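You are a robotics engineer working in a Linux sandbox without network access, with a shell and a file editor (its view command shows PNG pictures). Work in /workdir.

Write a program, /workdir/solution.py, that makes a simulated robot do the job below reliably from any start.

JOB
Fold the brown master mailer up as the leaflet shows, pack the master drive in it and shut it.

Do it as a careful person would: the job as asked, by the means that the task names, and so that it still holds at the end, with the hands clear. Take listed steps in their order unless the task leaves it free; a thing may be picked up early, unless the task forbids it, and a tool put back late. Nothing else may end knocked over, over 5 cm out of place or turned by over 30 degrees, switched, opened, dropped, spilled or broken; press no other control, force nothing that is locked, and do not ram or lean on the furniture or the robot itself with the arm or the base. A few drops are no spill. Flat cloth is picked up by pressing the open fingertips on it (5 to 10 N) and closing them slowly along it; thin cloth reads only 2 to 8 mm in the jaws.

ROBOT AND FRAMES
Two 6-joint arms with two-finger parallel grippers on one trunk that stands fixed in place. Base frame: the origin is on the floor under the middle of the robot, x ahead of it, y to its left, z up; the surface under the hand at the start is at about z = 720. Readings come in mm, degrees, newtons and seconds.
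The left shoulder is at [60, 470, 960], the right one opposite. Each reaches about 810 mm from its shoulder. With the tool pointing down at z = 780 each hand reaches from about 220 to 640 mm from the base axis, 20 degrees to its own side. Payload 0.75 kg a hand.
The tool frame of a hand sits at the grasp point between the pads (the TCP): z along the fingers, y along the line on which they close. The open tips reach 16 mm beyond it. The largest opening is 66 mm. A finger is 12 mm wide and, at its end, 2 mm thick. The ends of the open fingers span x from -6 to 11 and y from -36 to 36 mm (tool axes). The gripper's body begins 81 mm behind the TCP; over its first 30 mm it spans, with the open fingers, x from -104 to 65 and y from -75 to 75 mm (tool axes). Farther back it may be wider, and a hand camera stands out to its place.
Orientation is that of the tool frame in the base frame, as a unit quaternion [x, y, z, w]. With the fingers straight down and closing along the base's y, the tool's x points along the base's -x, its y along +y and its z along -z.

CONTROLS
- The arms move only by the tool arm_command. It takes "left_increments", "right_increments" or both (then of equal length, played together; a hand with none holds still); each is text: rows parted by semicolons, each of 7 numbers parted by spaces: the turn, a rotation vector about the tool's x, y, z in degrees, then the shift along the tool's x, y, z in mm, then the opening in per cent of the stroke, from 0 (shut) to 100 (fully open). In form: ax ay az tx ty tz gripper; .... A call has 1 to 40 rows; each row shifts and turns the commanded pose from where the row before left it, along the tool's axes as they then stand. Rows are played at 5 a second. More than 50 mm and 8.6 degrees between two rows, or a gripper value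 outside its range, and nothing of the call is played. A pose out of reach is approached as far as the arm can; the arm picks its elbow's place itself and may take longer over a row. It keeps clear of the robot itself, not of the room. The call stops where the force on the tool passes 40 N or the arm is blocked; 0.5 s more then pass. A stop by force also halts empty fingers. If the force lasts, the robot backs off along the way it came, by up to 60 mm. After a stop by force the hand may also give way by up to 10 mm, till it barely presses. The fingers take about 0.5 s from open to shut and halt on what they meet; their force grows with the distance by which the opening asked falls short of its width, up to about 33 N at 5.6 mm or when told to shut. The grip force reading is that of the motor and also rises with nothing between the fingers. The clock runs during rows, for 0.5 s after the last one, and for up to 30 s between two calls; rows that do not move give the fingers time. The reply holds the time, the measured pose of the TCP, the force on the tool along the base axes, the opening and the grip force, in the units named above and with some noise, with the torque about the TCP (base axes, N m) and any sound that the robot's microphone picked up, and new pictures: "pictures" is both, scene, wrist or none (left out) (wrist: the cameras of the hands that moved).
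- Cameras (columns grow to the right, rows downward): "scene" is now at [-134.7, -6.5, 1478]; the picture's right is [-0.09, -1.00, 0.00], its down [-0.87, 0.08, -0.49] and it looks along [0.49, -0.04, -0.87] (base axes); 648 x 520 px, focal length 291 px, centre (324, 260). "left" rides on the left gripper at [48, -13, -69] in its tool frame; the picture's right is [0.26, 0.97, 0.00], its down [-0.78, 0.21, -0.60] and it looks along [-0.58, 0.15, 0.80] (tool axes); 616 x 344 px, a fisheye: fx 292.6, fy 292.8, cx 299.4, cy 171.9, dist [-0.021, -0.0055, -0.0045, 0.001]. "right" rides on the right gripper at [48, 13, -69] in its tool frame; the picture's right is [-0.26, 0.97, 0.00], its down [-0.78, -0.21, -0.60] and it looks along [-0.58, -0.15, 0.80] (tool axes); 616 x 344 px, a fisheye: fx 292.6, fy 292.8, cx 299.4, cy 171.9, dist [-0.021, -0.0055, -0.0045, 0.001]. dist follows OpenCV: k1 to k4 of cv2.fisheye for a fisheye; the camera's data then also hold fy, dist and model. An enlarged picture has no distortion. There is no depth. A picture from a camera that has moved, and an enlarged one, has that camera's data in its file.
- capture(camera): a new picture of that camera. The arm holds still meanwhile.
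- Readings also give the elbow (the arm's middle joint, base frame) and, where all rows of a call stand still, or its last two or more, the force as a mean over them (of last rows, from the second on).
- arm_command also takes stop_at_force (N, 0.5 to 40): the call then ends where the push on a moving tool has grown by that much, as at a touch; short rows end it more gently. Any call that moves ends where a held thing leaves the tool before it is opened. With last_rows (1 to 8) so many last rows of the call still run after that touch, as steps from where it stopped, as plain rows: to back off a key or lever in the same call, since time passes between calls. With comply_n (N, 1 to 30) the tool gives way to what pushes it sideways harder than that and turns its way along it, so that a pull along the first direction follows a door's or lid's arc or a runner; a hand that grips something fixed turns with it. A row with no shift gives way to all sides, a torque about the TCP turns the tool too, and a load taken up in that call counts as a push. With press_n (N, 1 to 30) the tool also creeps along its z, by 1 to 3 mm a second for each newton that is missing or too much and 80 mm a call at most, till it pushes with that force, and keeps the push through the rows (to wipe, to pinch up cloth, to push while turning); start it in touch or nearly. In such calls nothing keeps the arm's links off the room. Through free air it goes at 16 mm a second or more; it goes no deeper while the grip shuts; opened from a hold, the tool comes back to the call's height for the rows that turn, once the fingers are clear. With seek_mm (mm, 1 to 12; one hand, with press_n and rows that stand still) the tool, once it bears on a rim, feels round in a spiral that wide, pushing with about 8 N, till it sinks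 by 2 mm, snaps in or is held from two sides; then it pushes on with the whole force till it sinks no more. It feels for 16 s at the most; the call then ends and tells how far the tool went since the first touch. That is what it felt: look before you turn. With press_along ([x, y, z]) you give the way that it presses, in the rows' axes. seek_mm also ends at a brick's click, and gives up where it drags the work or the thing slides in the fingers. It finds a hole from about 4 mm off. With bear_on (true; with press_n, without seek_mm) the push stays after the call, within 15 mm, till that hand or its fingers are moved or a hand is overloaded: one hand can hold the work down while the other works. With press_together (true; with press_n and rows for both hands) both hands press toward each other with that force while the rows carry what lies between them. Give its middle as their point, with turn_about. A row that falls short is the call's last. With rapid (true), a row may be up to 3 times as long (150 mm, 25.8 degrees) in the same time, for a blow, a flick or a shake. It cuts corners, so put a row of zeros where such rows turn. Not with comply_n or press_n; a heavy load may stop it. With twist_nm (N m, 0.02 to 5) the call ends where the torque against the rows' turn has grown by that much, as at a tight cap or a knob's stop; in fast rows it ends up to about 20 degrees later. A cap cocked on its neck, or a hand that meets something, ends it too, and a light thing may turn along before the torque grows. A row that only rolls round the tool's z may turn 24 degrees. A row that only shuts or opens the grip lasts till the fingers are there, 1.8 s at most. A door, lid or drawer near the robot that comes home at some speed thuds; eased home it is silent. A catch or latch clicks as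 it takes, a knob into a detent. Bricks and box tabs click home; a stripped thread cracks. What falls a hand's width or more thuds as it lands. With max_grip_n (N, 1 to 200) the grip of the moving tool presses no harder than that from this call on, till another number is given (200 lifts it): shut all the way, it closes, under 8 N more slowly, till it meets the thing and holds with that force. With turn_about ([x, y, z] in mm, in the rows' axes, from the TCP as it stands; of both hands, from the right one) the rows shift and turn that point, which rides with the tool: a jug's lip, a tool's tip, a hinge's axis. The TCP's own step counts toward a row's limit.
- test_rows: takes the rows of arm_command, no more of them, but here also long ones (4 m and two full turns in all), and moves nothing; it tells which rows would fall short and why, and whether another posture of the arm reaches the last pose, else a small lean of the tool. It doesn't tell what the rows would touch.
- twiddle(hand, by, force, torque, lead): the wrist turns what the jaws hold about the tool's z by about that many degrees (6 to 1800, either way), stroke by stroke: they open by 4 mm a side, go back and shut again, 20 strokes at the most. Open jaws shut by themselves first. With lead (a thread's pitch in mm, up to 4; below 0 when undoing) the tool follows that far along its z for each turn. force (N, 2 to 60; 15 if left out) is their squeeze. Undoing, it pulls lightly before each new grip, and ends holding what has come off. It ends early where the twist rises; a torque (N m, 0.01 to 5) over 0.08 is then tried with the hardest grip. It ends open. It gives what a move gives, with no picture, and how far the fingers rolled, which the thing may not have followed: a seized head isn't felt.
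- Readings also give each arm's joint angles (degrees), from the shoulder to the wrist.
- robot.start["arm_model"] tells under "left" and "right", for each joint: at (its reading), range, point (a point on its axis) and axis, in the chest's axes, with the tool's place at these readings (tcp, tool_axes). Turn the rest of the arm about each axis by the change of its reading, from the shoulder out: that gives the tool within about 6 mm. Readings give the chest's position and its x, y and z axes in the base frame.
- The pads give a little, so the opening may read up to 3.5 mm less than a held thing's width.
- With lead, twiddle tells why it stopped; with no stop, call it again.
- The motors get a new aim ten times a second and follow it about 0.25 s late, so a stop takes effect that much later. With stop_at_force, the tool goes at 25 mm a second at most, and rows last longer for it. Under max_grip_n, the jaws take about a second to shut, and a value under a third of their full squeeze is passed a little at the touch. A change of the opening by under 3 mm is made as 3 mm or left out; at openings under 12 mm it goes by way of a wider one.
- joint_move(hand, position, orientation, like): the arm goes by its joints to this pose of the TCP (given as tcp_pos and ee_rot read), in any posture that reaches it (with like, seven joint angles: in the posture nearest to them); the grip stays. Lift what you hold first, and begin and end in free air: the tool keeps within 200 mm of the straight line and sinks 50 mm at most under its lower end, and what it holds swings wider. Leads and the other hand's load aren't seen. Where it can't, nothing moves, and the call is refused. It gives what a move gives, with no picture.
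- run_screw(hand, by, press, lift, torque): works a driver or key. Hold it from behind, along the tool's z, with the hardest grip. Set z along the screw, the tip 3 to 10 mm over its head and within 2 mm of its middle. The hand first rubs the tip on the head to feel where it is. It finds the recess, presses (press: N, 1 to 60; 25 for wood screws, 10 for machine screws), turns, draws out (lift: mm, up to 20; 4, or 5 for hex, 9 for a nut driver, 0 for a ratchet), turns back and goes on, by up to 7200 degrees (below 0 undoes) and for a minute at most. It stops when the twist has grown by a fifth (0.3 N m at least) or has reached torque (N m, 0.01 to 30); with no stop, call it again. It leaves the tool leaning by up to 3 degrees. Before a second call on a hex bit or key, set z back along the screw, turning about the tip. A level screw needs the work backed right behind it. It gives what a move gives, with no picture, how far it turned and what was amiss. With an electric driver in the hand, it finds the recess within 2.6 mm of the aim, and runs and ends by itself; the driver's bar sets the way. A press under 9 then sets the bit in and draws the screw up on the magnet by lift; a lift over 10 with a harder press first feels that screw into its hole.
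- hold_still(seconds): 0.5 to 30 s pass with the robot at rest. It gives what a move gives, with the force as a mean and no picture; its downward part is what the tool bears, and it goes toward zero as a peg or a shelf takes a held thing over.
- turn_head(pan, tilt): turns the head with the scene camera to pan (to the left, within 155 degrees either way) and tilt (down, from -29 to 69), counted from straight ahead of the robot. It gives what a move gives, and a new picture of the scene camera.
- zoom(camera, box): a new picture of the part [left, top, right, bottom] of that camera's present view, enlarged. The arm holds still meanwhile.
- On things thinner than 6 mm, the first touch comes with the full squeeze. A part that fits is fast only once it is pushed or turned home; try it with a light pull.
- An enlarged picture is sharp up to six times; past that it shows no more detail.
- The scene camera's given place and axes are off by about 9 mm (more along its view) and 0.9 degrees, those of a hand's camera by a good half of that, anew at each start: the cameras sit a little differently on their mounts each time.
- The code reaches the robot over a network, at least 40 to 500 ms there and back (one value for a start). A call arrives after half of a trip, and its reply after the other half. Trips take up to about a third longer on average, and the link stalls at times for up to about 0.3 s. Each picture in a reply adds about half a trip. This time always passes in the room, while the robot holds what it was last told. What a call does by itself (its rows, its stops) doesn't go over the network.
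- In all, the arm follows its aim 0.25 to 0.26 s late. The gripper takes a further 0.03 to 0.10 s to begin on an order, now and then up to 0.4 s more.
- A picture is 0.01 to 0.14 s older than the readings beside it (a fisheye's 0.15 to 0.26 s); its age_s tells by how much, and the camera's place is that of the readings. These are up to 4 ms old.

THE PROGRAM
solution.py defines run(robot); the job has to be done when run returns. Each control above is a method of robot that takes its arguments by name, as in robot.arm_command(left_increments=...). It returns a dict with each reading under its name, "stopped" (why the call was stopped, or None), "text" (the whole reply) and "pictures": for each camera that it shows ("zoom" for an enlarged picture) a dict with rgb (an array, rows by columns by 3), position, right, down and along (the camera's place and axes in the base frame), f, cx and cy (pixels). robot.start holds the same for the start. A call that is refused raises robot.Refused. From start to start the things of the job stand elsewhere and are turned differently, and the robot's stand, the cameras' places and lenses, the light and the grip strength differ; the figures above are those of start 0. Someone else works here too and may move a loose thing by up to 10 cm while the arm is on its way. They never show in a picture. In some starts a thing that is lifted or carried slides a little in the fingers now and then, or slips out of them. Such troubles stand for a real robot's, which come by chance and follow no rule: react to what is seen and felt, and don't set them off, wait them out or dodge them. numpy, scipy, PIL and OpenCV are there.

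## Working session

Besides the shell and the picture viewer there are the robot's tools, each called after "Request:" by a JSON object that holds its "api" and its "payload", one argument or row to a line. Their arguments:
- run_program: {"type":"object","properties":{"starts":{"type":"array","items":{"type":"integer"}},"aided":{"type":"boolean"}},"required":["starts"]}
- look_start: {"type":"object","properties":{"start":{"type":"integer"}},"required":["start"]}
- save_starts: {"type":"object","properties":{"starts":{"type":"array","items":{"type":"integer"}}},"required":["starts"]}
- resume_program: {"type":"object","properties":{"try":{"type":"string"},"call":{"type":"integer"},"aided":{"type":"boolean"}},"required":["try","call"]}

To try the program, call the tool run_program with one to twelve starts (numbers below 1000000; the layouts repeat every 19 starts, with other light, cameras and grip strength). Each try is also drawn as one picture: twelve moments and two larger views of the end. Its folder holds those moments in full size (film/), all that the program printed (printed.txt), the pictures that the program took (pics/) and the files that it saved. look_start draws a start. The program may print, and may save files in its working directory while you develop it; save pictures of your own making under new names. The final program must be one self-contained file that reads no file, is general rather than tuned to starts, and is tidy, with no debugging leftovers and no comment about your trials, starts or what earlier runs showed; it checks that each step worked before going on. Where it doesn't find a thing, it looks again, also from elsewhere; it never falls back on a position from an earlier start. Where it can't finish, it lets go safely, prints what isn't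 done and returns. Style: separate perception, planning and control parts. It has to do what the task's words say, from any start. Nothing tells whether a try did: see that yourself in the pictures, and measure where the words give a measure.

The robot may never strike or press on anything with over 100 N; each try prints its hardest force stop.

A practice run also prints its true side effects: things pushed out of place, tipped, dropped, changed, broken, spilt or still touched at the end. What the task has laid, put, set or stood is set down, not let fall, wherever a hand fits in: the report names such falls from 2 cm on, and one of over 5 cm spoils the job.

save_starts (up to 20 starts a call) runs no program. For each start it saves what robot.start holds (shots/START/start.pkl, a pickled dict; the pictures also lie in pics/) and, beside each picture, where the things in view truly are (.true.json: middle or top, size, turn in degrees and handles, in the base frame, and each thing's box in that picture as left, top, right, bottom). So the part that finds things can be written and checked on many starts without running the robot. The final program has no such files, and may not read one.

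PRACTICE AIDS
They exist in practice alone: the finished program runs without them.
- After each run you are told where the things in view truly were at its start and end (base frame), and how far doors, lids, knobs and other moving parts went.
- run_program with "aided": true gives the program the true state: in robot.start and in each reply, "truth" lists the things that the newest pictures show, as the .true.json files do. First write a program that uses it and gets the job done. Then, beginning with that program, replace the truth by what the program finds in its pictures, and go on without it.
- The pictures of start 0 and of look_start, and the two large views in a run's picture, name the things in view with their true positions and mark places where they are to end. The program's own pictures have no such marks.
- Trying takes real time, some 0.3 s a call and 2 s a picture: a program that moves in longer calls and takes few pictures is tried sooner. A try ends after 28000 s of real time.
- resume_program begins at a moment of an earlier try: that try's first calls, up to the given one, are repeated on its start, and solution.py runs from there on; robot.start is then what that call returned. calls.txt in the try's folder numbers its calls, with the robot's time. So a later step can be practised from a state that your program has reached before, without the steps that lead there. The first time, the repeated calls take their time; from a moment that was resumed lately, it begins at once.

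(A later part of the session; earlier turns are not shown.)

```bash
cd /workdir; cat src/e_plan.py
```

```text
# ======================================================================
# Planning: fingertip paths in the mailer's frame
# ======================================================================


class Way:
    """A waypoint: a frame at the fingertip, the opening, which finger is meant and the force it is to exert."""

    def __init__(self, pose, gap=0.0, offset=0.0, force=(0, 0, 0)):
        self.pose, self.gap, self.offset, self.force = pose, gap, offset, np.asarray(force, float)

    @property
    def tip(self):
        return self.pose[:3, 3]

    @property
    def contact(self):
        return TIP + (0, self.offset, 0)

    @property
    def tcp(self):
        return self.pose @ shift(*-self.contact)

    def seen_from(self, pose):
        return Way(pose @ self.pose, self.gap, self.offset, pose[:3, :3] @ self.force)

    def but(self, by=(0, 0, 0), back=0.0, gap=None, force=(0, 0, 0)):
        """The same waypoint, shifted, drawn back along the fingers or with another opening or force."""
        pose = shift(*by) @ self.pose @ shift(0, 0, -back)
        return Way(pose, self.gap if gap is None else gap, self.offset, force)

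    def pressing(self, force):
        return self.but(force=-force * UP)

    def towards(self, other, part):
        rot = self.pose[:3, :3] @ spin(part * rotvec(self.pose[:3, :3].T @ other.pose[:3, :3]))
        mix = [a + (b - a) * part for a, b in ((self.tip, other.tip), (self.gap, other.gap),
                                               (self.offset, other.offset), (self.force, other.force))]
        return Way(frame(rot, mix[0]), *mix[1:])


def way(side, tip, out=0.0, back=0.0, roll=0.0, gap=0.0, finger=(0, 0), force=(0, 0, 0)):
    """A waypoint for the hand of one side.

    The hand leans `out` to its own side and `back` towards the lid. At roll 0 the fingers close along u; roll 90
    turns the bulky side of the hand towards the other hand. `finger`, a direction, puts the fingertip
    on that side at `tip`, not the middle between the two.
    """
    along = -unit((side * np.tan(np.radians(out)), np.tan(np.radians(back)), 1))
    x = np.array([side * sind(roll), -cosd(roll), 0])
    x = unit(x - along * (x @ along))
    pose = frame(np.column_stack([x, cross(along, x), along]), tip)
    return Way(pose, gap, np.sign(pose[:2, 1] @ finger) * (gap / 2 + 1), force)


def blend(keys, at):
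    """The row of a table at a value of its first column."""
    keys = np.array(keys, float)
    return [np.interp(at, keys[:, 0], column) for column in keys.T[1:]]


def on_card(side, u, v, out, back=0.0, roll=0.0):
    """A fingertip on flat card. It has to keep well off the creases, in which it would lodge."""
    return way(side, (u, v, CARD + 0.5), out, back, roll)


def out_of_sight(side):
    return way(side, (side * 290, -70, 240), 15, 0, 0, STROKE).seen_from(BENCH)


def parked(side):
    return way(side, (side * 190, -30, 130), 30)


def showing_fingers(side):
    """Postures that show the camera the fingertips, with each joint at a range of angles."""
    postures = [(130, -60, 100, 30, 10, -90), (110, 60, 55, 10, 10, -90), (130, -30, 100, 10, -20, -45),
                (130, -60, 90, 30, 10, 0), (130, -60, 100, 40, -10, 0), (110, 60, 100, 50, -10, 90),
                (110, 90, 80, 40, -10, 90), (120, 90, 70, 30, -10, 90)]
    return [way(side, (side * u, v, z), *lean, STROKE).seen_from(BENCH) for u, v, z, *lean in postures]


def is_free(model, spot):
    """Whether an arm reaches a waypoint of the base frame, clear of the platform and of what stands far back."""
    x, _, z = apply(spot.tcp, np.vstack(hand_solids(spot.gap))).T
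    q, fits = model.posture(spot.tcp)
    easy = q[1] < model.limits[1, 1] - 4 and q[2] > 45
    return fits and easy and x.max() < 610 and not ((x < 184) & (z < 845)).any()


def risk(spots, obstacles):
    """A cost for the parts of a hand that may touch something at these waypoints."""
    return 10 * np.sqrt(sum(obstacles(apply(spot.tcp, OPEN_HAND)) for spot in spots))


def cheapest(options, problem):
    require(options, problem)
    return min(options, key=lambda option: option[0])[1]


# ---- Laying the things out


TRAY_PLACE, LID_PLACE = on_table(376, 48, -90), on_table(360, 44, -90)
LOW = 17  # the height at which the drive is carried
DRIVE_ROOM = block(steps(-48, 48, 12), steps(-36, 36, 12), [0])
OVER_THE_WALL = [(158, -6, LOW - CARD), (158, -6, WALL + 32), (0, -6, WALL + 32), (0, 0, WALL)]


def flat_place(pose):
    """Where the flat blank is worked on."""
    return on_table(310, np.clip(pose[1, 3], 40, 108), -90)


def folding_place(pose, crowding):
    """Farther from the robot, where there is room to work on the front wall, and on the right side flap."""
    hand = at_flap(RIGHT, SIDE_EDGE + 16, 9).tcp
    return min((on_table(384, y, -90) for y in steps(pose[1, 3], 138, 6)),
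               key=lambda place: crowding(apply(place @ hand, OPEN_HAND)))


def way_to_go(drive):
    """The shift along x that brings the drive to where it can be gripped; 0 if it lies there already."""
    x = drive[0, 3]
    return 0.0 if 250 < x < 525 else np.clip(x, 280, 505) - x


def packing_place(drive):
    """Where the box leaves room to get at the drive. A drive that is not seen may lie behind the lid."""
    lacking = 90 if drive is None else (200 if way_to_go(drive) else 150) - (LID_PLACE[1, 3] - drive[1, 3])
    return shift(0, min(lacking + 40, 75), 0) @ LID_PLACE if lacking > 0 else LID_PLACE


def plan_drag(models, start, goal, flat):
    """For each hand, the path of a fingertip that presses on the blank and slides it to its goal.

    Where they cannot both reach it, one hand alone takes it nearer by its middle.
    """
    poses = [part_way(start, goal, part) for part in steps(0, 1, 0.1)]
    spots = [(120, 0), (172, 0), (184, 0)] + ([(110, 80), (97, 172), (55, 0)] if flat else [])

    def options(side, spots):
        paths = ([on_card(side, 0, 0, out).seen_from(on_table(*apply(pose, (side * u, v, 0))[:2], -90))
                  for pose in poses] for u, v in spots for out in (22, 36))
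        return [path for path in paths if all(is_free(models[side], spot) for spot in path[::5])]

    def room(pair):
        return min(min(left.tip[1] - right.tip[1] for left, right in zip(*pair)), 200)

    pair = max(itertools.product(options(LEFT, spots), options(RIGHT, spots)), key=room, default=None)
    if pair is not None and room(pair) > 130:
        return dict(zip((LEFT, RIGHT), pair))
    alone = [{side: path} for side in HAND for path in options(side, [(0, 82 if flat else 0)])]
    require(alone, "the mailer is out of reach")
    return alone[0]


def dragging(path, force):
    """A fingertip's path, pressing down and pushing against the table's friction."""
    ahead = at_most((path[-1].tip - path[0].tip) / 20, 1)
    return [spot.but(force=force * (0.45 * ahead - UP)) for spot in path[1:]]


def is_aside(drive, start, goal, margin=0):
    """Whether the drive is clear of the blank, going from start to goal, of the folding hands and of the lid."""
    corners = apply(drive, block((-48, 0, 48), (-27, 27), [0]))
    u, v, _ = apply(inverse(goal), corners).T
    if not ((u > 156 + margin) & (v > 138 + margin)).all() or LID_PLACE[1, 3] - drive[1, 3] < 152 + margin:
        return False
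    for part in steps(0, 1, 0.2):
        spots = apply(inverse(part_way(start, goal, part)), corners)[:, :2]
        if any(cv2.pointPolygonTest(np.float32(panel[3]), tuple(spot), True) > -9 - margin
               for panel in PANELS.values() for spot in spots):
            return False
    return True


def place_aside(start, goal, crowding):
    def crowded(pose):
        return crowding(apply(pose, DRIVE_ROOM))

    places = [goal @ shift(u, 182, 0) for u in range(220, 330, 5)]
    places = [pose for pose in places if is_aside(pose, start, goal, 12) and crowded(pose) < 8]
    require(places, "there is no free place for the drive")
    return min(places, key=crowded)


def plan_nudge(model, drive, obstacles):
    """The path of a fingertip on the drive's top, which slides it to where there is room to grip it."""
    nearer = way_to_go(drive)
    goal = min((shift(nearer, aside, 0) @ drive for aside in (0, -25, 25, -50, 50)),
               key=lambda pose: obstacles(apply(pose, DRIVE_ROOM)))
    spots = [part_way(drive, goal, part)[:2, 3] + (np.clip(nearer / 6, -12, 12), 0) for part in steps(0, 1, 0.1)]
    options = []
    for back, out, roll in itertools.product((0, -20, 20, -35, 35, -45), (0, 22, 36), (0, 90)):
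        path = [way(RIGHT, (0, 0, 21), out, back, roll).seen_from(on_table(*spot, -90)) for spot in spots]
        if all(is_free(model, spot) for spot in path[::5]):
            passed = [path[0].but(by=45 * UP), *path[::2], path[-1].but(by=45 * UP)]
            options.append((risk(passed, obstacles) + out / 2 + abs(back), path))
    return cheapest(options, "the drive is out of reach")


def plan_carry(model, drive, goal, route, obstacles):
    """The grip on the drive, the waypoints of its route and the grip at its goal (either way round).

    An upright hand is best, but it leans to keep within reach, and clear of the mailer and of other things.
    """
    options = []
    for out, back in itertools.product((0, 12, 24, 34), (0, 10, -10)):
        grip = way(RIGHT, (0, 0, 6 + 21 * abs(sind(back))), out, back, 90, STROKE)
        ends = [[spot for spot in (grip.seen_from(pose), grip.seen_from(pose @ turn(UP, 180)))
                 if is_free(model, spot) and is_free(model, spot.but(by=80 * UP))] for pose in (drive, goal)]
        for pick, place in itertools.product(*ends):
            first, last = (model.posture(spot.tcp)[0][5] for spot in (pick, place))
            if abs(last - first) > 150 or max(abs(first), abs(last)) > 160:
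                continue
            path = [pick.but(by=LOW * UP), *[place.but(by=goal[:3, :3] @ by) for by in route], place.but(by=LOW * UP)]
            passed = [pick.but(by=45 * UP), pick] + [path[0].towards(path[1], part) for part in steps(0.2, 1, 0.2)]
            cost = risk(passed, obstacles) + out ** 2 / 24 + 1.5 * abs(back) + abs(last - first) / 20
            options.append((cost, (pick, path, place)))
    return cheapest(options, "the drive is out of reach")


# ---- The back wall, raised by the left wing of the lid

WING = ("wing", LEFT)


def beside_wing(away, z, force=(0, 0, 0)):
    return way(LEFT, (-WING_EDGE - away, 176, z), 20, gap=STROKE, finger=(-1, 0), force=force)


def prying(floor, top, inset):
    """A fingertip on the table presses against the flat wing's edge and takes it up by friction."""
    span = WING_EDGE - WING_HINGE
    path = [beside_wing(-inset, floor, force) for force in ((2, 0, -4), (8.4, 0, -3), (14, 0, -1))]
    for angle in steps(2, top, 4):
        radius = span - inset - np.interp(angle, (28, 60), (0, 8))
        inwards, upwards = np.array([cosd(angle), 0, -sind(angle)]), np.array([sind(angle), 0, cosd(angle)])
        force = np.interp(angle, (10, 36, 60), (14, 6, 3)) * inwards + np.interp(angle, (0, 40), (0, 3)) * upwards
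        path.append(beside_wing(radius * cosd(angle) - span, floor + radius * sind(angle), force))
    return path


def under_wing(u, z, out=54):
    return way(LEFT, (u, 142, z), out, 10, 180, STROKE, (-1, 0))


def round_to_wing():
    """The hand turns round, so that its bulky side will stay on top, and comes down beside the wing."""
    return [way(LEFT, (-140, 176, 60), 20, gap=STROKE), way(LEFT, (-150, 170, 60), 25, 0, -90, STROKE),
            under_wing(-140, 40, 40), under_wing(-130, 12)]


def wing_pinch(back, lid=None, bend=None, push=0.0):
    """The hand that pinches the wing, at these angles of the back wall, the lid and the wing."""
    lid = min(10, back / 3) if lid is None else lid
    bend = np.interp(back, (0, 50, 90, 140), (38, 30, 0, -38)) if bend is None else bend
    pose = frame(np.array([[0, 0, 1], [-1, 0, 0], [0, -1, 0]]), (-88, 142, MID)) @ turn((0, 1, 0), 18) @ turn(UP, 180)
    return Way(pose, force=push * UP).seen_from(panel_pose(WING, {"back": back, "lid": lid, WING: bend}))


def tipped_forward(angle, pull=0.0):
    """The pinched blank, tipped over the crease of its front wall."""
    pinch = wing_pinch(86 - angle / 6, -8, 0).but(force=pull * UP)
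    return pinch.seen_from(turn((1, 0, 0), angle, np.array([0, -HALF_WIDTH, MID])))


# ---- The front wall, the ears and the side walls


def before_front(z):
    return way(LEFT, (64, -120, z), 5, -14, -80, STROKE, (0, -1))


def front_push(angle, force=0.0):
    pose = panel_pose("front", {"front": angle})
    radius, out, back, gap = blend([(8, 49, 5, -14, 66), (40, 44, 5, -14, 66), (58, 41, 5, -14, 66),
                                    (85, 38, 8, -17, 66), (110, 38, 10, -20, 59), (150, 38, 10, -22, 46)], angle)
    return way(LEFT, apply(pose, (64, -HALF_WIDTH - radius, -1)), out, back, -80, gap, (0, -1),
               (pose[:3, 2] + (0.4 * pose[1, 2], 0, 0)) * force)


def wall_grip(side, wall):
    """The way in to a grip that steadies the box: on its front wall, or on the side wall next to the hand."""
    if wall == "front":
        grip = way(side, (side * 40, -HALF_WIDTH, 34), 25, 0, -90, 40)
        return [grip.but(by=(side * 50, -10, 78)), grip.but(by=45 * UP), grip]
    grip = way(side, (side * 85, -5, 37), 0, -37, 0, 40)
    return [grip.but(by=(side * 60, 0, 40), back=60), grip.but(back=60), grip]


def plan_slide(models, start, goal, locked):
    """A hand, and a wall that it can hold, to slide the box by."""
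    for side in HAND:
        wall = "side" if side in locked else "front"
        if all(is_free(models[side], wall_grip(side, wall)[-1].seen_from(pose)) for pose in (start, goal)):
            return side, wall
    raise Trouble("the box is out of reach")


def ear_push(side, end, angle, z=30, radius=37):
    """The shut fingers behind an ear that is folded in by an angle."""
    radial = np.array([side * cosd(angle), -end * sind(angle)])
    normal = np.array([-side * sind(angle), -end * cosd(angle)])
    clearance = MID + np.hypot(2 * sind(angle), 6 * cosd(angle))
    u, v = (side * EAR_HINGE, end * HALF_WIDTH) + radius * radial - clearance * normal
    back = np.interp(angle, (90, 165), (0, 16)) if end == FRONT else -np.interp(angle, (0, 55, 165), (0, 14, 16))
    return way(side, (u, v, z), 50, back)


def before_ear(side, end, z):
    """Outside an open ear. The back wall may lean outward, and its ear with it."""
    return ear_push(side, end, -42, z, 40 + z / 15).but(by=(0, 10 if end == BACK else 0, 0))


def behind_lid(side, back, lid, u=96):
    return way(side, panel_point("lid", {"back": back, "lid": lid}, side * u, 165, -14), 55)


def tilted(grip, side, angle):
    """A grip on the box, after the box has been tilted to lift the flap of one side."""
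    return grip.but(by=angle / 3 * UP).seen_from(turn((0, -side, 0), angle, np.array([-side * HALF_LENGTH, 0, 0])))


def at_flap(side, u, z):
    return way(side, (side * u, -8, z), 40)


def round_crease(side, keys, finger):
    """A fingertip's path round the foot of a side wall, from rows of angle, radius, out, back, gap and force."""
    return [way(side, (side * (HALF_LENGTH + radius * cosd(angle)), -8, MID + radius * sind(angle)), out, back, 0, gap,
                (side * finger, 0), force * np.array([-side * sind(angle), 0, cosd(angle)]))
            for angle in steps(keys[0][0], keys[-1][0], 6) for radius, out, back, gap, force in [blend(keys, angle)]]


def side_sweep(side):
    """One finger takes the flat flap up and over the ears, and the other comes to stand outside it.

    The card sticks to the finger, so the flap would buckle if the finger came nearer before the wall is upright.
    """
    return round_crease(side, [(10, 90, 40, 0, 0, 1), (62, 88, 40, 0, 0, 1.5), (88, 88, 24, -4, 0, 2),
                               (102, 87, 8, -18, 0, 3), (112, 83, 6, -26, 50, 3), (124, 73, 15, -26, 64, 2)], -1)


def side_lift(side):
    """For a flap that is curled or up: the fingers push its wall upright, then one of them opens over the top."""
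    rise = round_crease(side, [(8, 68, 40, 0, 0, 0), (14, 42, 40, 0, 0, 0), (65, 42, 48, 0, 0, 1),
                               (82, 42, 52, 0, 0, 2)], 1)
    return rise + [way(side, (side * (HALF_LENGTH + u), -8, z), out, back, 0, gap, (side, 0))
                   for u, z, out, back, gap in ((20, 46, 52, 0, 22), (3, 47, 52, 0, 28), (2, 46, 48, 0, 50),
                                                (2, 45, 26, -4, 54), (2, 46, 12, -20, 50))]


def side_roll(side):
    """The outer finger pushes the wall upright before the inner one presses the flap in; else it jams on the ears."""
    return [side_pinch(side, gap, z, out).but(force=(-side * push, 0, -press))
            for gap, z, out, push, press in ((44, 46, 15, 4, 1), (44, 41, 10, 1, 3), (42, 35, 6, 0, 3))]


def side_pinch(side, gap, z, out):
    return way(side, (side * (HALF_LENGTH + MID + 1), -8, z), out, -26, 0, gap, (side, 0))


# ---- The lid


def at_wing(side, angles, u, gap, fold=0.0):
    """Fingers astride the upright lid, at u beyond the crease of a wing, turned about that crease by `fold`."""
    upright = panel_pose("lid", angles) @ inverse(panel_pose("lid", {"back": 90}))
    spot = way(side, (side * (WING_HINGE + u), HALF_WIDTH, 123), 28, 0, 90, gap)
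    return spot.seen_from(upright @ turn((0, 0, -side), fold, np.array([side * WING_HINGE, HALF_WIDTH, 0])))


def tuck_pinch(lid, tuck, out, gap=0.0):
    pose = panel_pose("tuck", {"back": 90, "lid": lid, "tuck": tuck}) @ inverse(panel_pose("tuck", {"back": 90}))
    return way(RIGHT, (12, HALF_WIDTH, WALL + MID + TUCK_HINGE - LID_HINGE + 20), out, 0, 90, gap).seen_from(pose)


def tuck_lean(model, pose, lid, tuck):
    """The least lean of the hand at which the arm gets to the tuck flap with its elbow still bent."""
    for out in steps(24, 42, 2):
        q, fits = model.posture(tuck_pinch(lid, tuck, out).but(back=40).seen_from(pose).tcp)
        if fits and q[2] > 30:
            return out
    raise Trouble("the tuck flap is out of reach")


def lid_span(lid, tuck, on_tuck=33, on_lid=45, out=22, most_back=90, slack=0, force=(0, 0, 0)):
    """The front finger on the tuck flap, the rear one on the lid, at these distances from their crease."""
    angles = {"back": 90, "lid": lid, "tuck": tuck}
    front = panel_point("tuck", angles, 0, TUCK_HINGE + on_tuck)
    span = panel_point("lid", angles, 0, TUCK_HINGE - on_lid) - front
    back = min(most_back, -np.degrees(np.arctan2(span[2], span[1])))
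    gap = np.clip(np.linalg.norm(span) - 1 + slack, 0, STROKE)
    return way(RIGHT, front, out, back, 90, gap, (0, -1)).but(back=6 * sind(out), force=force)


def lowering_lid(lid, tuck):
    """The lid is brought forward by its tuck flap, which folds further on the way.

    The rear finger passes the crease with slack, as it would stick on the flap if it came down short of it.
    """
    keys = [(-43, tuck, 22, 0, 47, -2, -21), (-15, max(76, tuck), 24, 5, 44, 8, 11),
            (10, max(84, tuck), 29, 22, 38, 22, 7), (30, 88, 34, 35, 32, 24, 0), (50, 90, 34, 45, 24, 24, 0)]
    return [lid_span(angle, *blend(keys, angle), force=-UP) for angle in steps(lid, 50, 6)]


def behind_box(v, z, u=0.0):
    return way(LEFT, (u, HALF_WIDTH + v, z), 43, 24, 90)


def on_lid(lid, back, press=0.0):
    tip = panel_point("lid", {"back": 90, "lid": lid}, 0, TUCK_HINGE - 45, -2)
    return way(RIGHT, tip, 22, back, 90, STROKE, (0, 1)).pressing(press)
```

```bash
cd /workdir; cat src/a_math.py src/b_model.py; dev/mk.sh "" 059_start3019 234; tail -2 solution.py
```

```text
"""Fold the roll-end mailer, pack the drive in it and shut it.

Parts: geometry and models, perception, planning (tool paths) and control.
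Lengths are in mm, angles in degrees and forces in newtons.
"""
import contextlib
import copy
import itertools
import re

import cv2
import numpy as np
from scipy.ndimage import map_coordinates
from scipy.spatial import ConvexHull
from scipy.spatial.transform import Rotation

# ======================================================================
# Geometry
# ======================================================================

TABLE_Z = 720.0
UP = np.array([0.0, 0.0, 1.0])
LEFT, RIGHT = -1, 1


class Trouble(Exception):
    """A step could not be done."""


def require(condition, problem):
    if not condition:
        raise Trouble(problem)


def steps(first, last, size):
    return np.linspace(first, last, max(1, int(np.ceil(abs(last - first) / size))) + 1)


def sind(a):
    return np.sin(np.radians(a))


def cosd(a):
    return np.cos(np.radians(a))


def unit(v):
    v = np.asarray(v, float)
    return v / np.linalg.norm(v)


def at_most(v, length):
    return v * length / max(length, np.linalg.norm(v))


def cross(a, b):
    return np.array([a[1] * b[2] - a[2] * b[1], a[2] * b[0] - a[0] * b[2], a[0] * b[1] - a[1] * b[0]])


def wrap(angle, period=360.0):
    return (angle + period / 2) % period - period / 2


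def frame(rot=np.eye(3), pos=(0, 0, 0)):
    out = np.eye(4)
    out[:3, :3], out[:3, 3] = rot, pos
    return out


def shift(*pos):
    return frame(pos=pos)


def turn(axis, angle, about=(0, 0, 0)):
    """Turn by an angle about a unit axis through a point."""
    x, y, z = axis
    skew = np.array([[0, -z, y], [z, 0, -x], [-y, x, 0]], float)
    rot = np.eye(3) + sind(angle) * skew + (1 - cosd(angle)) * skew @ skew
    return frame(rot, about - rot @ about)


def inverse(pose):
    return frame(pose[:3, :3].T, -pose[:3, :3].T @ pose[:3, 3])


def apply(pose, points):
    return np.asarray(points, float) @ pose[:3, :3].T + pose[:3, 3]


def rotvec(rot):
    return np.degrees(Rotation.from_matrix(rot).as_rotvec())


def spin(vector):
    return Rotation.from_rotvec(np.radians(vector)).as_matrix()


def on_table(x, y, yaw):
    return shift(x, y, TABLE_Z) @ turn(UP, yaw)


def yaw_of(pose):
    return np.degrees(np.arctan2(pose[1, 0], pose[0, 0]))


def part_way(start, goal, part):
    """A pose on the table, between two others."""
    x, y = start[:2, 3] + (goal[:2, 3] - start[:2, 3]) * part
    return on_table(x, y, yaw_of(start) + yaw_of(inverse(start) @ goal) * part)


def near(pose, other, distance, angle):
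    between = inverse(pose) @ other
    return np.linalg.norm(between[:3, 3]) < distance and abs(yaw_of(between)) < angle


def block(xs, ys, zs):
    return np.array(list(itertools.product(xs, ys, zs)), float)


def filled(corners):
    """The corners of a convex solid, and points between them."""
    return np.vstack([(corners[:, None] * part + corners * (1 - part)).reshape(-1, 3) for part in (0.25, 0.5)])


# ======================================================================
# The mailer and the drive: u runs to the right, v towards the lid, z up from the table
# ======================================================================

CARD = 3.0
MID = CARD / 2
HALF_LENGTH, HALF_WIDTH, WALL = 88.3, 56.5, 53.0
LID_HINGE, TUCK_HINGE = 109.6, 219.2
EAR_HINGE, WING_HINGE, WING_EDGE, SIDE_EDGE = 84.8, 77.0, 119.5, 197.0
TOP_HINGE, INNER_HINGE = 141.2, 148.1
FRONT, BACK = -1, 1
EAR = {FRONT: "front ear", BACK: "back ear"}
DRIVE = np.vstack([block((-43, 43), (-22, 22), (5, 16)) + 5 * unit(outward)
                   for outward in block(*[(-1, 0, 1)] * 3) if outward.any()])
CUT_EDGES = {"front": block(steps(-82, 82, 1), [-109.5], [MID]),
             **{(EAR[FRONT], side): block(side * steps(100, 116, 1), [-106.5], [MID]) for side in (LEFT, RIGHT)}}


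def mirrored(outline):
    return [(-u, v) for u, v in reversed(outline)]


def whole(half):
    return half + mirrored(half)


def make_panels():
    """Panel name -> (parent, point on its crease, outward direction, outline in the flat blank)."""
    panels = {
        "base": (None, None, None, whole([(88.3, -56.5), (88.3, 56.5)])),
        "front": ("base", (0, -HALF_WIDTH), (0, -1),
                  whole([(0.1, -99), (5, -100.5), (8.6, -104), (10.2, -109.5), (84.8, -109.5), (84.8, -56.5)])),
        "back": ("base", (0, HALF_WIDTH), (0, 1), whole([(84.8, 56.5), (84.8, 109.6)])),
        "lid": ("back", (0, LID_HINGE), (0, 1), whole([(77, 109.6), (77, 219.2)])),
        "tuck": ("lid", (0, TUCK_HINGE), (0, 1),
                 whole([(71.5, 219.2), (71.5, 245), (69, 254), (62, 262), (52, 266)])),
    }
    ear = [(84.8, 59.6), (132, 59.6), (135.6, 63), (135.6, 91.5), (111, 105.8), (84.8, 107.5)]
    right_half = {
        "back ear": ("back", EAR_HINGE, ear),
        "front ear": ("front", EAR_HINGE, [(u, -v) for u, v in reversed(ear)]),
        "outer": ("base", HALF_LENGTH, [(88.3, -58), (141.2, -58), (141.2, 58), (88.3, 58)]),
        "top": ("outer", TOP_HINGE, [(141.2, -54.5), (148.1, -54.5), (148.1, 54.5), (141.2, 54.5)]),
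        "inner": ("top", INNER_HINGE, [(148.1, -54.5), (197, -51.3), (197, 51.3), (148.1, 54.5)]),
        "wing": ("lid", WING_HINGE, [(77, 113), (88, 114.5), (101, 128), (111, 142.5), (119.5, 158.5),
                                     (119.5, 198), (77, 213)]),
    }
    for side in (LEFT, RIGHT):
        for name, (parent, hinge, outline) in right_half.items():
            parent = (parent, side) if parent in right_half else parent
            panels[name, side] = (parent, (side * hinge, 0), (side, 0), outline if side > 0 else mirrored(outline))
    return panels


PANELS = make_panels()


def panel_pose(name, angles):
    """Takes points of the flat blank to where they lie at these crease angles."""
    parent, hinge, outward, _ = PANELS[name]
    if parent is None:
        return np.eye(4)
    fold = turn((outward[1], -outward[0], 0), angles.get(name, 0.0), np.array([*hinge, MID]))
    return panel_pose(parent, angles) @ fold


def panel_point(name, angles, u, v, z=0.0):
    return apply(panel_pose(name, angles), (u, v, z))


def slab(outline, low, high):
    return np.array([(u, v, z) for z in (low, high) for u, v in outline], float)


SLABS = {name: slab(panel[3], 0, CARD) for name, panel in PANELS.items()}


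def mailer_solids(pose, angles):
    return [apply(pose @ panel_pose(name, angles), corners) for name, corners in SLABS.items()]


RESUME=('059_start3019',234)
```

Request:
{"api": "resume_program", "payload": {
  "try": "059_start3019",
  "call": 234,
  "aided": true
}}

```text
start 3019: the program ran to its end; ended at 645 s after 14 calls; force stops 0; side effects: none; picture: runs/062_start3019/film.png
truly, at the start (base frame, mm): brown master mailer middle [249.0, 205.0, 721.0], turned -124.0 degrees; master drive middle [384.0, -76.0, 730.0], turned -141.0 degrees; brown master mailer inside top [252.0, 203.0, 723.0], turned -124.0 degrees; brown master mailer right lid wing middle [333.0, 33.0, 721.0], turned to 0.0 degrees (shut 90.0, open 0.0); brown master mailer right back ear middle [256.0, 69.0, 721.0], turned to 0.0 degrees (shut 90.0, open 0.0); brown master mailer right wall top middle [168.0, 85.0, 721.0], turned to 0.0 degrees (shut 90.0, open 0.0); brown master mailer right outer wall middle [185.0, 109.0, 721.0], turned to -0.0 degrees (shut 90.0, open 0.0); brown master mailer right inner wall middle [152.0, 60.0, 721.0], turned to 0.0 degrees (shut 90.0, open 0.0); brown master mailer lid middle [386.0, 114.0, 721.0], turned to -0.0 degrees (shut 90.0, open 0.0); brown master mailer back wall middle [318.0, 159.0, 721.0], turned to -0.0 degrees (shut 90.0, open 0.0); brown master mailer tuck flap middle [450.0, 71.0, 721.0], turned to -0.0 degrees (shut 90.0, open 0.0); brown master mailer left inner wall middle [345.0, 350.0, 721.0], turned to 0.0 degrees (shut 90.0, open 0.0); brown master mailer left wall top middle [329.0, 326.0, 721.0], turned to 0.0 degrees (shut 90.0, open 0.0); brown master mailer left front ear middle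 [242.0, 342.0, 721.0], turned to -0.0 degrees (shut 90.0, open 0.0); brown master mailer left outer wall middle [313.0, 301.0, 721.0], turned to -0.0 degrees (shut 90.0, open 0.0); brown master mailer left lid wing middle [440.0, 193.0, 721.0], turned to 0.0 degrees (shut 90.0, open 0.0)
truly, at the end (base frame, mm): brown master mailer middle [336.0, 48.0, 721.0], turned -87.0 degrees; master drive middle [341.0, 45.0, 733.0], turned -87.0 degrees; brown master mailer inside top [340.0, 48.0, 723.0], turned -87.0 degrees; microphone grille middle [220.0, -295.0, 753.0], turned -90.0 degrees; microphone sleeve middle [400.0, -295.0, 768.0], turned -90.0 degrees; microphone capsule middle [310.0, -295.0, 745.0], turned -90.0 degrees; brown master mailer left wall top middle [332.0, 133.0, 775.0], turned to 79.9 degrees (shut 90.0, open 0.0); valve microphone chassis middle [330.0, -435.0, 796.0], turned -90.0 degrees; brown master mailer left outer wall middle [332.0, 136.0, 748.0], turned to 89.6 degrees (shut 90.0, open 0.0); brown master mailer left front ear middle [300.0, 131.0, 747.0], turned to 89.5 degrees (shut 90.0, open 0.0); brown master mailer left inner wall middle [332.0, 129.0, 750.0], turned to 99.2 degrees (shut 90.0, open 0.0); brown master mailer left lid wing middle [333.0, 122.0, 753.0], turned to 98.9 degrees (shut 90.0, open 0.0); brown master mailer right wall top middle [341.0, -37.0, 775.0], turned to 80.9 degrees (shut 90.0, open 0.0); brown master mailer right front ear middle [309.0, -39.0, 747.0], turned to 89.5 degrees (shut 90.0, open 0.0); brown master mailer right outer wall middle [341.0, -40.0, 748.0], turned to 89.5 degrees (shut 90.0, open 0.0); brown master mailer right inner wall middle [341.0, -33.0, 750.0], turned to 98.2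 degrees (shut 90.0, open 0.0)
truly, parts that move: brown master mailer right lid wing turns from 90 (shut) to 0 (open) degrees: 0 at the start, 0 to 98.9 on the way, 98.8 at the end; brown master mailer right back ear turns from 90 (shut) to 0 (open) degrees: 0 at the start, 0 to 89.5 on the way, 89.5 at the end; brown master mailer right wall top turns from 90 (shut) to 0 (open) degrees: 0 at the start, 0 to 80.9 on the way, 80.9 at the end; brown master mailer right outer wall turns from 90 (shut) to 0 (open) degrees: -0 at the start, -0 to 89.5 on the way, 89.5 at the end; brown master mailer right inner wall turns from 90 (shut) to 0 (open) degrees: 0 at the start, 0 to 98.2 on the way, 98.2 at the end; brown master mailer lid turns from 90 (shut) to 0 (open) degrees: -0 at the start, -40.7 to 91.3 on the way, 91.3 at the end; brown master mailer back wall turns from 90 (shut) to 0 (open) degrees: -0 at the start, -0 to 91.4 on the way, 91.1 at the end; brown master mailer tuck flap turns from 90 (shut) to 0 (open) degrees: -0 at the start, -0 to 112 on the way, 88.2 at the end
The mailer is folded, packed and shut.
```

```bash
cd /workdir; tail -22 runs/062_start3019/out.txt | cut -c1-260; cat src/d_see.py
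```

```text
   see 230 sh 0.99 d(0.8 4.8 0.6) 
   drive 352.9 45.6 -90 ([348.0, 47.0, 733.0], -90.0, 0)
!! differs 232
232 577 shut |r 132 99 181 e -1 -2 2 F -1 3 -1 o0 
   see 233 sh 0.99 d(0.7 4.7 0.5) 
!! differs 234
234 580 shut |r 1 135 170 e -2 -5 1 F -4 5 -1 o0 
235 607 shut (341 50 -91) B=91 lid=49 tuck=83 |r 2 -47 105 e 0 -3 3 F 4 -1 -0 o55 
236 612 shut |l -169 75 91 e 2 0 1 F 1 3 -1 o0 
   see 237 sh 0.99 d(1.3 4.5 0.5) lid 39/48 tuck 93/83
238 615 shut |l 3 86 8 e 2 1 -2 F 3 3 -2 o0 
239 617 shut |l 1 75 2 e 1 2 -1 F 5 3 -19 o0 
240 622 shut (347 47 -87) lid=70 tuck=112 |r 1 -42 58 e 4 6 -1 F 1 1 -4 o44 
241 626 shut (336 47 -87) lid=91 tuck=88 F=89 |r 4 0 54 e 6 -1 -5 F -8 4 -12 o64 
242 630 hold 
243 632 shut (336 48 -87) |r 0 1 63 e 1 0 -0 F 2 -1 3 o64 
244 636 shut |l -167 86 112 e 0 -1 -1 F -1 -3 2 o0 |r 167 -12 147 e -2 -4 -1 F 3 -3 1 o64 
245 641 withdraw |l -273 -12 240 e 0 1 0 F -2 -3 0 o66 |r 306 -47 240 e 0 -5 0 F 1 -3 -0 o64 
246 644 hold 
   see 247 sh 0.99 d(1.3 4.5 0.5) lid 85/91 tuck 90/88 lw 92/99 rw 92/99
   even True [0.14, 0.13]
## The mailer is folded, packed and shut.


# ======================================================================
# Perception: fitting the models to pictures of the scene camera
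# ======================================================================


def ramp(value, low, high):
    return np.clip((value - low) / (high - low), 0, 1)


def sample(image, pixels):
    return map_coordinates(image, [pixels[..., 1], pixels[..., 0]], order=1)


def square(size):
    return np.ones((int(size) | 1,) * 2, np.uint8)


def painted(shape, solids_in_pixels):
    mask = np.zeros(shape, np.uint8)
    for corners in solids_in_pixels:
        cv2.fillConvexPoly(mask, cv2.convexHull(np.round(corners * 16).astype(np.int32)), 1, shift=4)
    return mask


class View:
    """A picture. `mount` corrects the camera's given pose, and `screens` are solids that hide the work."""

    def __init__(self, picture, mount, screens=()):
        self.given = frame(np.column_stack([picture[k] for k in ("right", "down", "along")]), picture["position"])
        self.pose = self.given @ mount
        self.focal, self.centre = picture["f"], np.array([picture["cx"], picture["cy"]]) - 0.5
        rgb = cv2.GaussianBlur(picture["rgb"].astype(np.float32), (0, 0), 0.8)
        red, green, blue = np.log(rgb + 6).transpose(2, 0, 1)
        self.light, self.warmth, self.redness = rgb.max(axis=2), red - blue, red - green
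        hidden = painted(self.light.shape, map(self.project, screens))
        self.open = 1 - cv2.dilate(hidden, square(self.focal / 100))

    def project(self, points):
        seen = apply(np.linalg.inv(self.pose), points)
        return seen[..., :2] / seen[..., 2:] * self.focal + self.centre

    def rays(self, pixels):
        """A far point on the line of sight of each pixel."""
        return apply(self.pose, 1000 * np.column_stack([(pixels - self.centre) / self.focal, np.ones(len(pixels))]))

    def scale(self, point):
        """Pixels per mm at a point."""
        return self.focal / ((point - self.pose[:3, 3]) @ self.pose[:3, 2])

    def roughness(self, points):
        """How much the brightness varies within 2 mm of each point."""
        spread = cv2.morphologyEx(np.log(self.light + 10), cv2.MORPH_GRADIENT, square(4 * self.scale(points[0])))
        return sample(spread * self.open, self.project(points))

    def fluting(self, points):
        """How much a row of points looks like a cut edge of the card, which varies both across and along itself."""
        along = np.diff(sample(np.log(self.light + 10), self.project(points)))
        return np.median(self.roughness(points)) * np.abs(along).mean()

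    def from_above(self, image, corner, shape, step, z=TABLE_Z):
        """The image laid onto a level plane; rows run along x and columns along y."""
        grid = np.stack(np.mgrid[:shape[0], :shape[1]], axis=-1) * step + corner
        pixels = self.project(np.dstack([grid, np.full(shape, z)])).astype(np.float32)
        return cv2.remap(image.astype(np.float32), pixels[..., 0], pixels[..., 1], cv2.INTER_LINEAR)

    def onto_plane(self, points, z=TABLE_Z):
        """Where the lines of sight through points meet a level plane."""
        eye = self.pose[:3, 3]
        return (eye + (points - eye) * (z - eye[2]) / (points[..., 2:] - eye[2]))[..., :2]


class Palette:
    """Colours are told apart relative to the mat's, which shows the light and the camera's cast.

    Evidence for a thing is an image with 1 on it, -1 beside it and 0 where that cannot be told.
    """

    def __init__(self, view):
        light, warmth, redness = (view.from_above(image, (260, -250), (75, 150), 4).ravel()
                                  for image in (view.light, view.warmth, view.redness))
        lit = light > 0.5 * np.percentile(light, 75)
        mat = lit & (redness < np.percentile(redness[lit], 20) + 0.08)
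        self.light, self.warmth, self.redness = (np.median(v[mat]) for v in (light, warmth, redness))

    def shares(self, view):
        """How surely each pixel is lit, shows the mat, is at least as warm as card, and is more vivid than card."""
        light, warmth, redness = view.light / self.light, view.warmth - self.warmth, view.redness - self.redness
        lit = ramp(light, 0.2, 0.42)
        warm = np.minimum(ramp(redness, 0.1, 0.26), ramp(warmth - 0.36 * (1 - lit), 0.12, 0.36))
        vivid = ramp(redness - 0.3 * (1 - ramp(light, 0.3, 0.8)), 0.42, 0.58)
        return lit, 1 - ramp(redness, 0.05, 0.15), warm, vivid

    def card(self, view):
        lit, mat, warm, vivid = self.shares(view)
        return (warm * (1 - vivid) - (1 - warm) * np.maximum(lit, mat)) * view.open

    def drive(self, view):
        """The orange case; its black and white label counts neither way."""
        _, mat, warm, vivid = self.shares(view)
        yellow = ramp(view.warmth - view.redness - (self.warmth - self.redness), 0.05, 0.25)
        return (vivid * yellow - mat - warm * (1 - vivid)) * view.open

    def not_mat(self, view):
        return (np.abs(view.redness - self.redness) > 0.11) | (view.light < 0.25 * self.light)


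def outline_samples(view, solids, spacing=5):
    """Samples along the silhouette of convex solids: weights on their corners, and outward normals."""
    pixels = [view.project(corners) for corners in solids]
    mask, flat = painted(view.light.shape, pixels), np.vstack(pixels)
    weights, normals, first = [], [], 0
    for corners in pixels:
        hull = first + cv2.convexHull(corners.astype(np.float32), returnPoints=False).ravel()
        for a, b in zip(hull, np.roll(hull, -1)):
            along = flat[b] - flat[a]
            for part in np.arange(spacing / 2, np.linalg.norm(along), spacing) / np.linalg.norm(along):
                weights.append(np.zeros(len(flat)))
                weights[-1][[a, b]] = 1 - part, part
                normals.append(unit((along[1], -along[0])))
        first += len(corners)
    weights, normals = np.array(weights), np.array(normals)
    spots = weights @ flat
    free = sum(sample(mask.astype(float), spots + away * normals) for away in (2.5, 5)) < 0.5
    free &= ((spots > 3) & (spots < np.array(mask.shape[::-1]) - 4)).all(axis=1)
    return weights[free], normals[free]


def find_steps(evidence, spots, normals, reach, margin):
    """Along each normal, where the evidence turns from inside to outside, and whether that is clear."""
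    offsets = np.arange(-reach - margin, reach + margin + 0.1, 0.5)
    profiles = sample(evidence, spots[:, None] + offsets[:, None] * normals[:, None])
    size = int(2 * margin)
    sums = np.cumsum(profiles + 0.15 * (1 - np.abs(profiles)), axis=1)
    inside, outside = sums[:, size:-size] - sums[:, :-2 * size], sums[:, size:-size] - sums[:, 2 * size:]
    best = (inside + outside - 0.02 * np.abs(offsets[size:-size])).argmax(axis=1)
    rows = np.arange(len(spots))
    return offsets[size + best] + 0.25, (inside[rows, best] > 0.35 * size) & (outside[rows, best] > 0.5 * size)


def solve(misses, x, spread, tolerance):
    """Robust least squares for an x that is expected near 0."""
    for _ in range(4):
        miss = misses(x)
        slopes = np.column_stack([(misses(x + 0.01 * step) - miss) / 0.01 for step in np.diag(spread)])
        weighted = slopes.T / (1 + (miss / tolerance) ** 2)
        x = x - np.linalg.solve(weighted @ slopes + np.eye(len(x)), weighted @ miss + x / spread) * spread
    return x


def fit_outline(view, evidence, build, spread, reaches, margin=5):
    """Fit build(x), a list of convex solids, to the edges in the evidence; x starts at 0 and has a known spread.

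    Gives x, and the share of the visible outline that is found where it is then expected.
    """
    x, spread = np.zeros(len(spread)), np.array(spread, float)
    scale = view.scale(build(x)[0][0])
    for reach in reaches:
        weights, normals = outline_samples(view, build(x))
        spots = weights @ view.project(np.vstack(build(x)))
        visible = sample(view.open, spots) > 0
        offsets, clear = find_steps(evidence, spots, normals, reach * scale, margin * scale)
        weights, normals, found = weights[clear], normals[clear], (spots + offsets[:, None] * normals)[clear]

        def misses(x):
            return ((weights @ view.project(np.vstack(build(x))) - found) * normals).sum(axis=1) / scale

        x = solve(misses, x, spread, max(1, reach / 3))
    return x, (np.abs(misses(x)) < 2.5).sum() / max(20, visible.sum())


def search(view, evidence, solids, pose, reach, turns, step=4):
    """The place and turn, near a pose on the table, at which solids in that pose's frame cover the evidence best."""
    shadows = [[view.onto_plane(apply(pose @ turn(UP, angle), corners)) for corners in solids] for angle in turns]
    points = np.vstack([np.vstack(shadow) for shadow in shadows])
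    corner, shape = points.min(axis=0) - 16, tuple((np.ptp(points, axis=0) + 32).astype(int) // step)
    slack = int(reach / step)
    ground = view.from_above(evidence, corner - slack * step, tuple(np.add(shape, 2 * slack)), step)
    best = (-np.inf, pose)
    for angle, shadow in zip(turns, shadows):
        inside = painted(shape, [(spots - corner)[:, ::-1] / step for spots in shadow])
        template = 2.0 * inside - cv2.dilate(inside, square(7))
        scores = cv2.matchTemplate(ground, template.astype(np.float32), cv2.TM_CCORR) / np.abs(template).sum()
        by = (np.array(np.unravel_index(scores.argmax(), scores.shape)) - slack) * step
        if scores.max() > best[0]:
            best = scores.max(), shift(*by, 0) @ pose @ turn(UP, angle)
    return best[1]


def coverage(view, evidence, solids):
    """The evidence that solids cover, in square mm."""
    return (evidence * painted(evidence.shape, map(view.project, solids))).sum() / view.scale(solids[0][0]) ** 2


def nudged(pose, x):
    return pose @ shift(x[0], x[1], 0) @ turn(UP, x[2])


def find_fingers(view, tool, reach):
    """Look for the dark tips of an open hand, near where `tool` puts them.

    For each that shows: a point in the tool frame, its pixel, and a weight for misses in pixels.
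    """
    solids, scale = hand_solids(STROKE), view.scale(tool[:3, 3])
    weights, normals = outline_samples(view, [apply(tool, part) for part in solids], 2)
    points, light = weights @ np.vstack(solids), np.log(view.light + 8)
    shifts = block(*[steps(-reach * scale, reach * scale, reach / 24)] * 2, [0])[:, :2]
    found = []
    for finger in (0, 1):
        tip = (weights[:, 8 * finger:8 * finger + 8].sum(axis=1) > 0.5) & (points[:, 2] > -14)
        firmness = normals[tip].T @ normals[tip]
        if (points[tip, 2] > 10).sum() < 6 or np.linalg.eigvalsh(firmness)[0] < 3:
            continue
        spots, outward = view.project(apply(tool, points[tip])) + shifts[:, None], 1.5 * scale * normals[tip]
        contrast = sample(light, spots + outward) - sample(light, spots - outward)
        scores = np.clip(contrast, -0.2, 0.5).mean(axis=1)
        if scores.max() > 0.4:
            best = (scores + 0.1 * contrast.mean(axis=1)).argmax()
            point = points[tip].mean(axis=0)
            found.append((point, view.project(apply(tool, point)) + shifts[best],
                          np.linalg.cholesky(3 * firmness / tip.sum()).T / scale))
    return found


class Calibration:
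    """Finds the joints' offsets, and what is left of the camera's error, from sights of the fingers and touches."""

    SPREAD = np.array([1, 1, 1, 1.5, 1.5, 4] * 2 + [8, 8, 0.8, 3])

    def __init__(self, arms, camera):
        self.arms, self.camera = arms, camera
        self.x = np.zeros(len(self.SPREAD))
        self.sights, self.touches = [], []

    @staticmethod
    def offsets(x, side):
        return x[:6] if side == LEFT else x[6:12]

    def camera_move(self, x):
        return shift(*(x[15] * self.camera[:3, 2] + (x[12], x[13], 0))) @ turn(UP, x[14], BENCH[:3, 3])

    def tool(self, x, side, q):
        return self.arms[side].chain(q + self.offsets(x, side))[0]

    def tool_as_seen(self, x, side, q):
        return inverse(self.camera_move(x)) @ self.tool(x, side, q)

    def fit(self, reach):
        """Gives the fewest fingertips of one hand that agree with the result."""
        found = [(side, q, view, *finger) for side, q, view in self.sights
                 for finger in find_fingers(view, self.tool_as_seen(self.x, side, q), reach)]
        tips = np.vstack(hand_solids(0)[:2])

        def sight_misses(x):
            return np.reshape([weight @ (view.project(apply(self.tool_as_seen(x, side, q), point)) - pixel)
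                               for side, q, view, point, pixel, weight in found], (-1, 2))

        def misses(x):
            heights = [apply(self.tool(x, side, q), tips)[:, 2].min() - z for side, q, z in self.touches]
            return np.r_[sight_misses(x).ravel(), heights]

        for tolerance in (reach / 2, reach / 5, 2):
            self.x = solve(misses, self.x, self.SPREAD, tolerance)
        agreeing = [sight[0] for sight, miss in zip(found, sight_misses(self.x)) if np.linalg.norm(miss) < 3]
        return min(map(agreeing.count, HAND))


class Eyes:
    """Keeps the mailer's pose and crease angles up to date, finds the drive and knows where other things stand."""

    GAZES = [(4, 47, 0), (-16, 52, -200), (24, 43, 200)]  # pan, tilt, and how far left of the bench to search

    def __init__(self, robot, screens):
        self.robot, self.screens = robot, screens
        self.levelling = self.mount = np.eye(4)
        self.gaze = self.whole = self.view = self.palette = self.pose = self.surroundings = None
        self.clutter = []
        self.angles = {name: 0.0 for name in PANELS if name != "base"}
        self.expected = {}

    # ---- Pictures

    def looking_round(self, find, problem):
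        """What find() gives from the usual gaze or, failing that, from another."""
        for gaze in self.GAZES:
            if gaze != self.gaze:
                self.whole = self.robot.turn_head(pan=gaze[0], tilt=gaze[1])["pictures"]["scene"]
                self.gaze = gaze
            found = find()
            if found is not None:
                return found
        raise Trouble(problem)

    @property
    def camera(self):
        return View(self.whole, self.mount)

    @property
    def focus(self):
        return shift(0, self.gaze[2], 0) @ BENCH

    def move_camera(self, move):
        """Take the levelled camera to be off by this move in the base frame."""
        given = self.camera.given
        self.mount = np.linalg.inv(given) @ move @ given @ self.levelling

    def picture(self, points, border):
        """An enlarged picture that holds these points, with a border round them."""
        camera, points = self.camera, np.atleast_2d(points)
        size, pixels = np.array(camera.light.shape[::-1]), camera.project(points)
        wanted = np.ptp(pixels, axis=0) + 2 * border * camera.scale(points[0])
        half = min((wanted / size).max(), 1) * size / 2
        middle = np.clip((pixels.min(axis=0) + pixels.max(axis=0)) / 2, half, size - half)
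        reply = self.robot.zoom(camera="scene", box=np.r_[middle - half, middle + half].round().astype(int).tolist())
        return View(reply["pictures"]["zoom"], self.mount, [PLATFORM, *self.clutter, *self.screens()])

    def overview(self):
        return self.picture(self.focus[:3, 3], 380)

    # ---- The first look

    def survey(self):
        """Find the flat blank. As it lies on the table, it also shows the camera's height and tilt."""
        self.levelling = self.mount = np.eye(4)
        self.clutter = []
        lying = self.looking_round(self.find_blank, "the flat mailer is not in sight")
        eye = self.camera.pose[:3, 3]
        level = frame(spin(np.degrees(cross(lying[:3, 2], UP))))
        level[:3, 3] = eye - apply(level, eye)
        level = shift(0, 0, TABLE_Z - apply(level @ lying, (0, 70, 0))[2]) @ level
        self.move_camera(level)
        self.levelling = self.mount
        self.pose = on_table(*(level @ lying)[:2, 3], yaw_of(lying))

    def find_blank(self):
        view = self.overview()
        self.palette = Palette(view)
        flat, guess = mailer_solids(np.eye(4), {}), shift(-50, 80, 0) @ self.focus
        pose = search(view, self.palette.card(view), flat, guess, 260, range(-90, 91, 5))
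        middle = apply(pose, (0, 70, 0))
        view = self.picture(middle, 210)
        evidence = self.palette.card(view)
        pose = search(view, evidence, flat, pose, 20, range(-4, 5, 2))

        def moved(x):
            return shift(*(middle + x[:3])) @ frame(spin(x[3:])) @ shift(*-middle) @ pose

        x, share = fit_outline(view, evidence, lambda x: mailer_solids(moved(x), {}),
                               [10, 10, 12, 0.7, 0.7, 2], (10, 6, 4, 3))
        return moved(x) if share > 0.5 else None

    def note_surroundings(self):
        """Note where other things stand, and screen off those of the card's colour, such as the leaflet's drawings."""
        own = [apply(self.find_drive(), DRIVE), *mailer_solids(self.pose, self.angles)]
        view = self.overview()
        rest = (cv2.dilate(painted(view.light.shape, map(view.project, own)), square(15)) == 0) & (view.open > 0)
        brown, other = (cv2.morphologyEx(np.uint8(mask & rest), cv2.MORPH_OPEN, square(5))
                        for mask in (self.palette.card(view) > 0, self.palette.not_mat(view)))
        self.surroundings = view, cv2.dilate(other, square(15))
        self.clutter = [view.rays(cv2.convexHull(contour)[:, 0])
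                        for contour in cv2.findContours(brown, cv2.RETR_EXTERNAL, cv2.CHAIN_APPROX_SIMPLE)[0]]

    def crowding(self, points):
        """How many of these points may lie in some other thing, which would hide them and the table under them."""
        view, things = self.surroundings
        feet = points * (1, 1, 0) + TABLE_Z * UP
        return int((sample(things, view.project(points)) & sample(things, view.project(feet))).sum())

    def obstacles(self):
        """A count like crowding, which also takes in the points next to the mailer as it now stands."""
        planes = ConvexHull(np.vstack(mailer_solids(self.pose, self.angles))).equations
        return lambda points: self.crowding(points) + ((points @ planes[:, :3].T + planes[:, 3]).max(axis=1) < 12).sum()

    # ---- The mailer

    def expect(self, angles):
        """Name the creases that are about to be worked, and the angles that they should then rest at."""
        self.expected.update(angles)

    def look(self):
        self.pose, self.angles, self.view = self.looking_round(self.find_mailer, "the mailer is not clearly seen")
        self.expected = {}

    def locate(self):
        """Find the pose alone, while a hand holds panels at angles from which they would spring back."""
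        self.pose = self.looking_round(self.find_mailer, "the mailer is not clearly seen")[0]

    def find_mailer(self):
        fits = [self.track(self.pose)]
        if fits[0][0] < 0.7:
            view = self.overview()
            solids = mailer_solids(np.eye(4), {**self.angles, **self.expected})
            fits.append(self.track(search(view, self.palette.card(view), solids, self.pose, 160, range(-60, 61, 5))))
        share, *found = max(fits, key=lambda fit: fit[0])
        return found if share > 0.5 else None

    def track(self, pose):
        """Fit the mailer near a pose. Gives the share of its outline that fits, its pose and angles, and the view."""

        def done_by(part):
            return {name: old + (self.expected.get(name, old) - old) * part for name, old in self.angles.items()}

        view = self.picture(np.vstack(mailer_solids(pose, done_by(0)) + mailer_solids(pose, done_by(1))), 45)
        evidence = self.palette.card(view)
        pose = search(view, evidence, mailer_solids(np.eye(4), done_by(1)), pose, 32, range(-9, 10, 3))
        guess = done_by(max(steps(0, 1.2, 0.1), key=lambda part: coverage(
            view, evidence, mailer_solids(pose, done_by(part))) - 150 * abs(part - 1)))
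        loose = {("outer", LEFT): 1.5, ("outer", RIGHT): 1.5, "back": 5, "lid": 5} if guess["back"] > 10 else {}
        loose.update({name: 6 for name in self.expected})

        def bent(x):
            return {**guess, **{name: guess[name] + by for name, by in zip(loose, x[3:])}}

        x, share = fit_outline(view, evidence, lambda x: mailer_solids(nudged(pose, x), bent(x)),
                               [6, 6, 3, *loose.values()], (10, 6, 3))
        return share, nudged(pose, x), bent(x), view

    def measure_by_edge(self, name):
        """The angle of a panel that stands before the rest of the card, from the flutes that show in its cut edge."""
        self.angles[name] = max(steps(-21, 120, 1.5), key=lambda angle: self.view.fluting(
            apply(self.pose @ panel_pose(name, {**self.angles, name: angle}), CUT_EDGES[name])))

    def top_is_even(self):
        """Whether the lid lies level up to the front wall: no edge or crease crosses it, beside its print."""
        view = self.picture(np.vstack(mailer_solids(self.pose, self.angles)), 45)
        strips = [apply(self.pose, block(steps(u - 4, u + 4, 2), steps(-42, 42, 1), [WALL + CARD])) for u in (-64, 64)]
        return min(view.roughness(strip).reshape(5, -1).mean(axis=0).max() for strip in strips) < 0.25

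    # ---- The drive

    def drive_near(self, guess, height=0.0):
        """The drive's pose if it lies near a guess, at that height above the table."""
        view = self.picture(guess[:3, 3], 130)
        raised = [corners for corners in mailer_solids(self.pose, self.angles) if corners[:, 2].max() > TABLE_Z + 20]
        evidence, solid = self.palette.drive(view), DRIVE + height * UP
        hidden = painted(evidence.shape, map(view.project, raised)) & (evidence < 0)
        evidence, view.open = evidence * (1 - hidden), view.open * (1 - hidden)
        pose = search(view, evidence, [solid], guess, 40, range(-30, 31, 6), 2)
        x, share = fit_outline(view, evidence, lambda x: [apply(nudged(pose, x), solid)], [4, 4, 5], (6, 3), 3)
        return nudged(pose, x) if share > 0.4 else None

    def spot_drive(self):
        """The drive's pose if it shows anywhere on the table."""
        view = self.overview()
        return self.drive_near(search(view, self.palette.drive(view), [DRIVE], self.focus, 400, range(0, 180, 10)))

    def find_drive(self):
        return self.looking_round(self.spot_drive, "the drive is not in sight")

    def drive_is_inside(self):
        drive = self.drive_near(self.pose, CARD)
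        return drive is not None and (np.abs(apply(inverse(self.pose) @ drive, DRIVE)[:, :2]) < (83, 58)).all()
```

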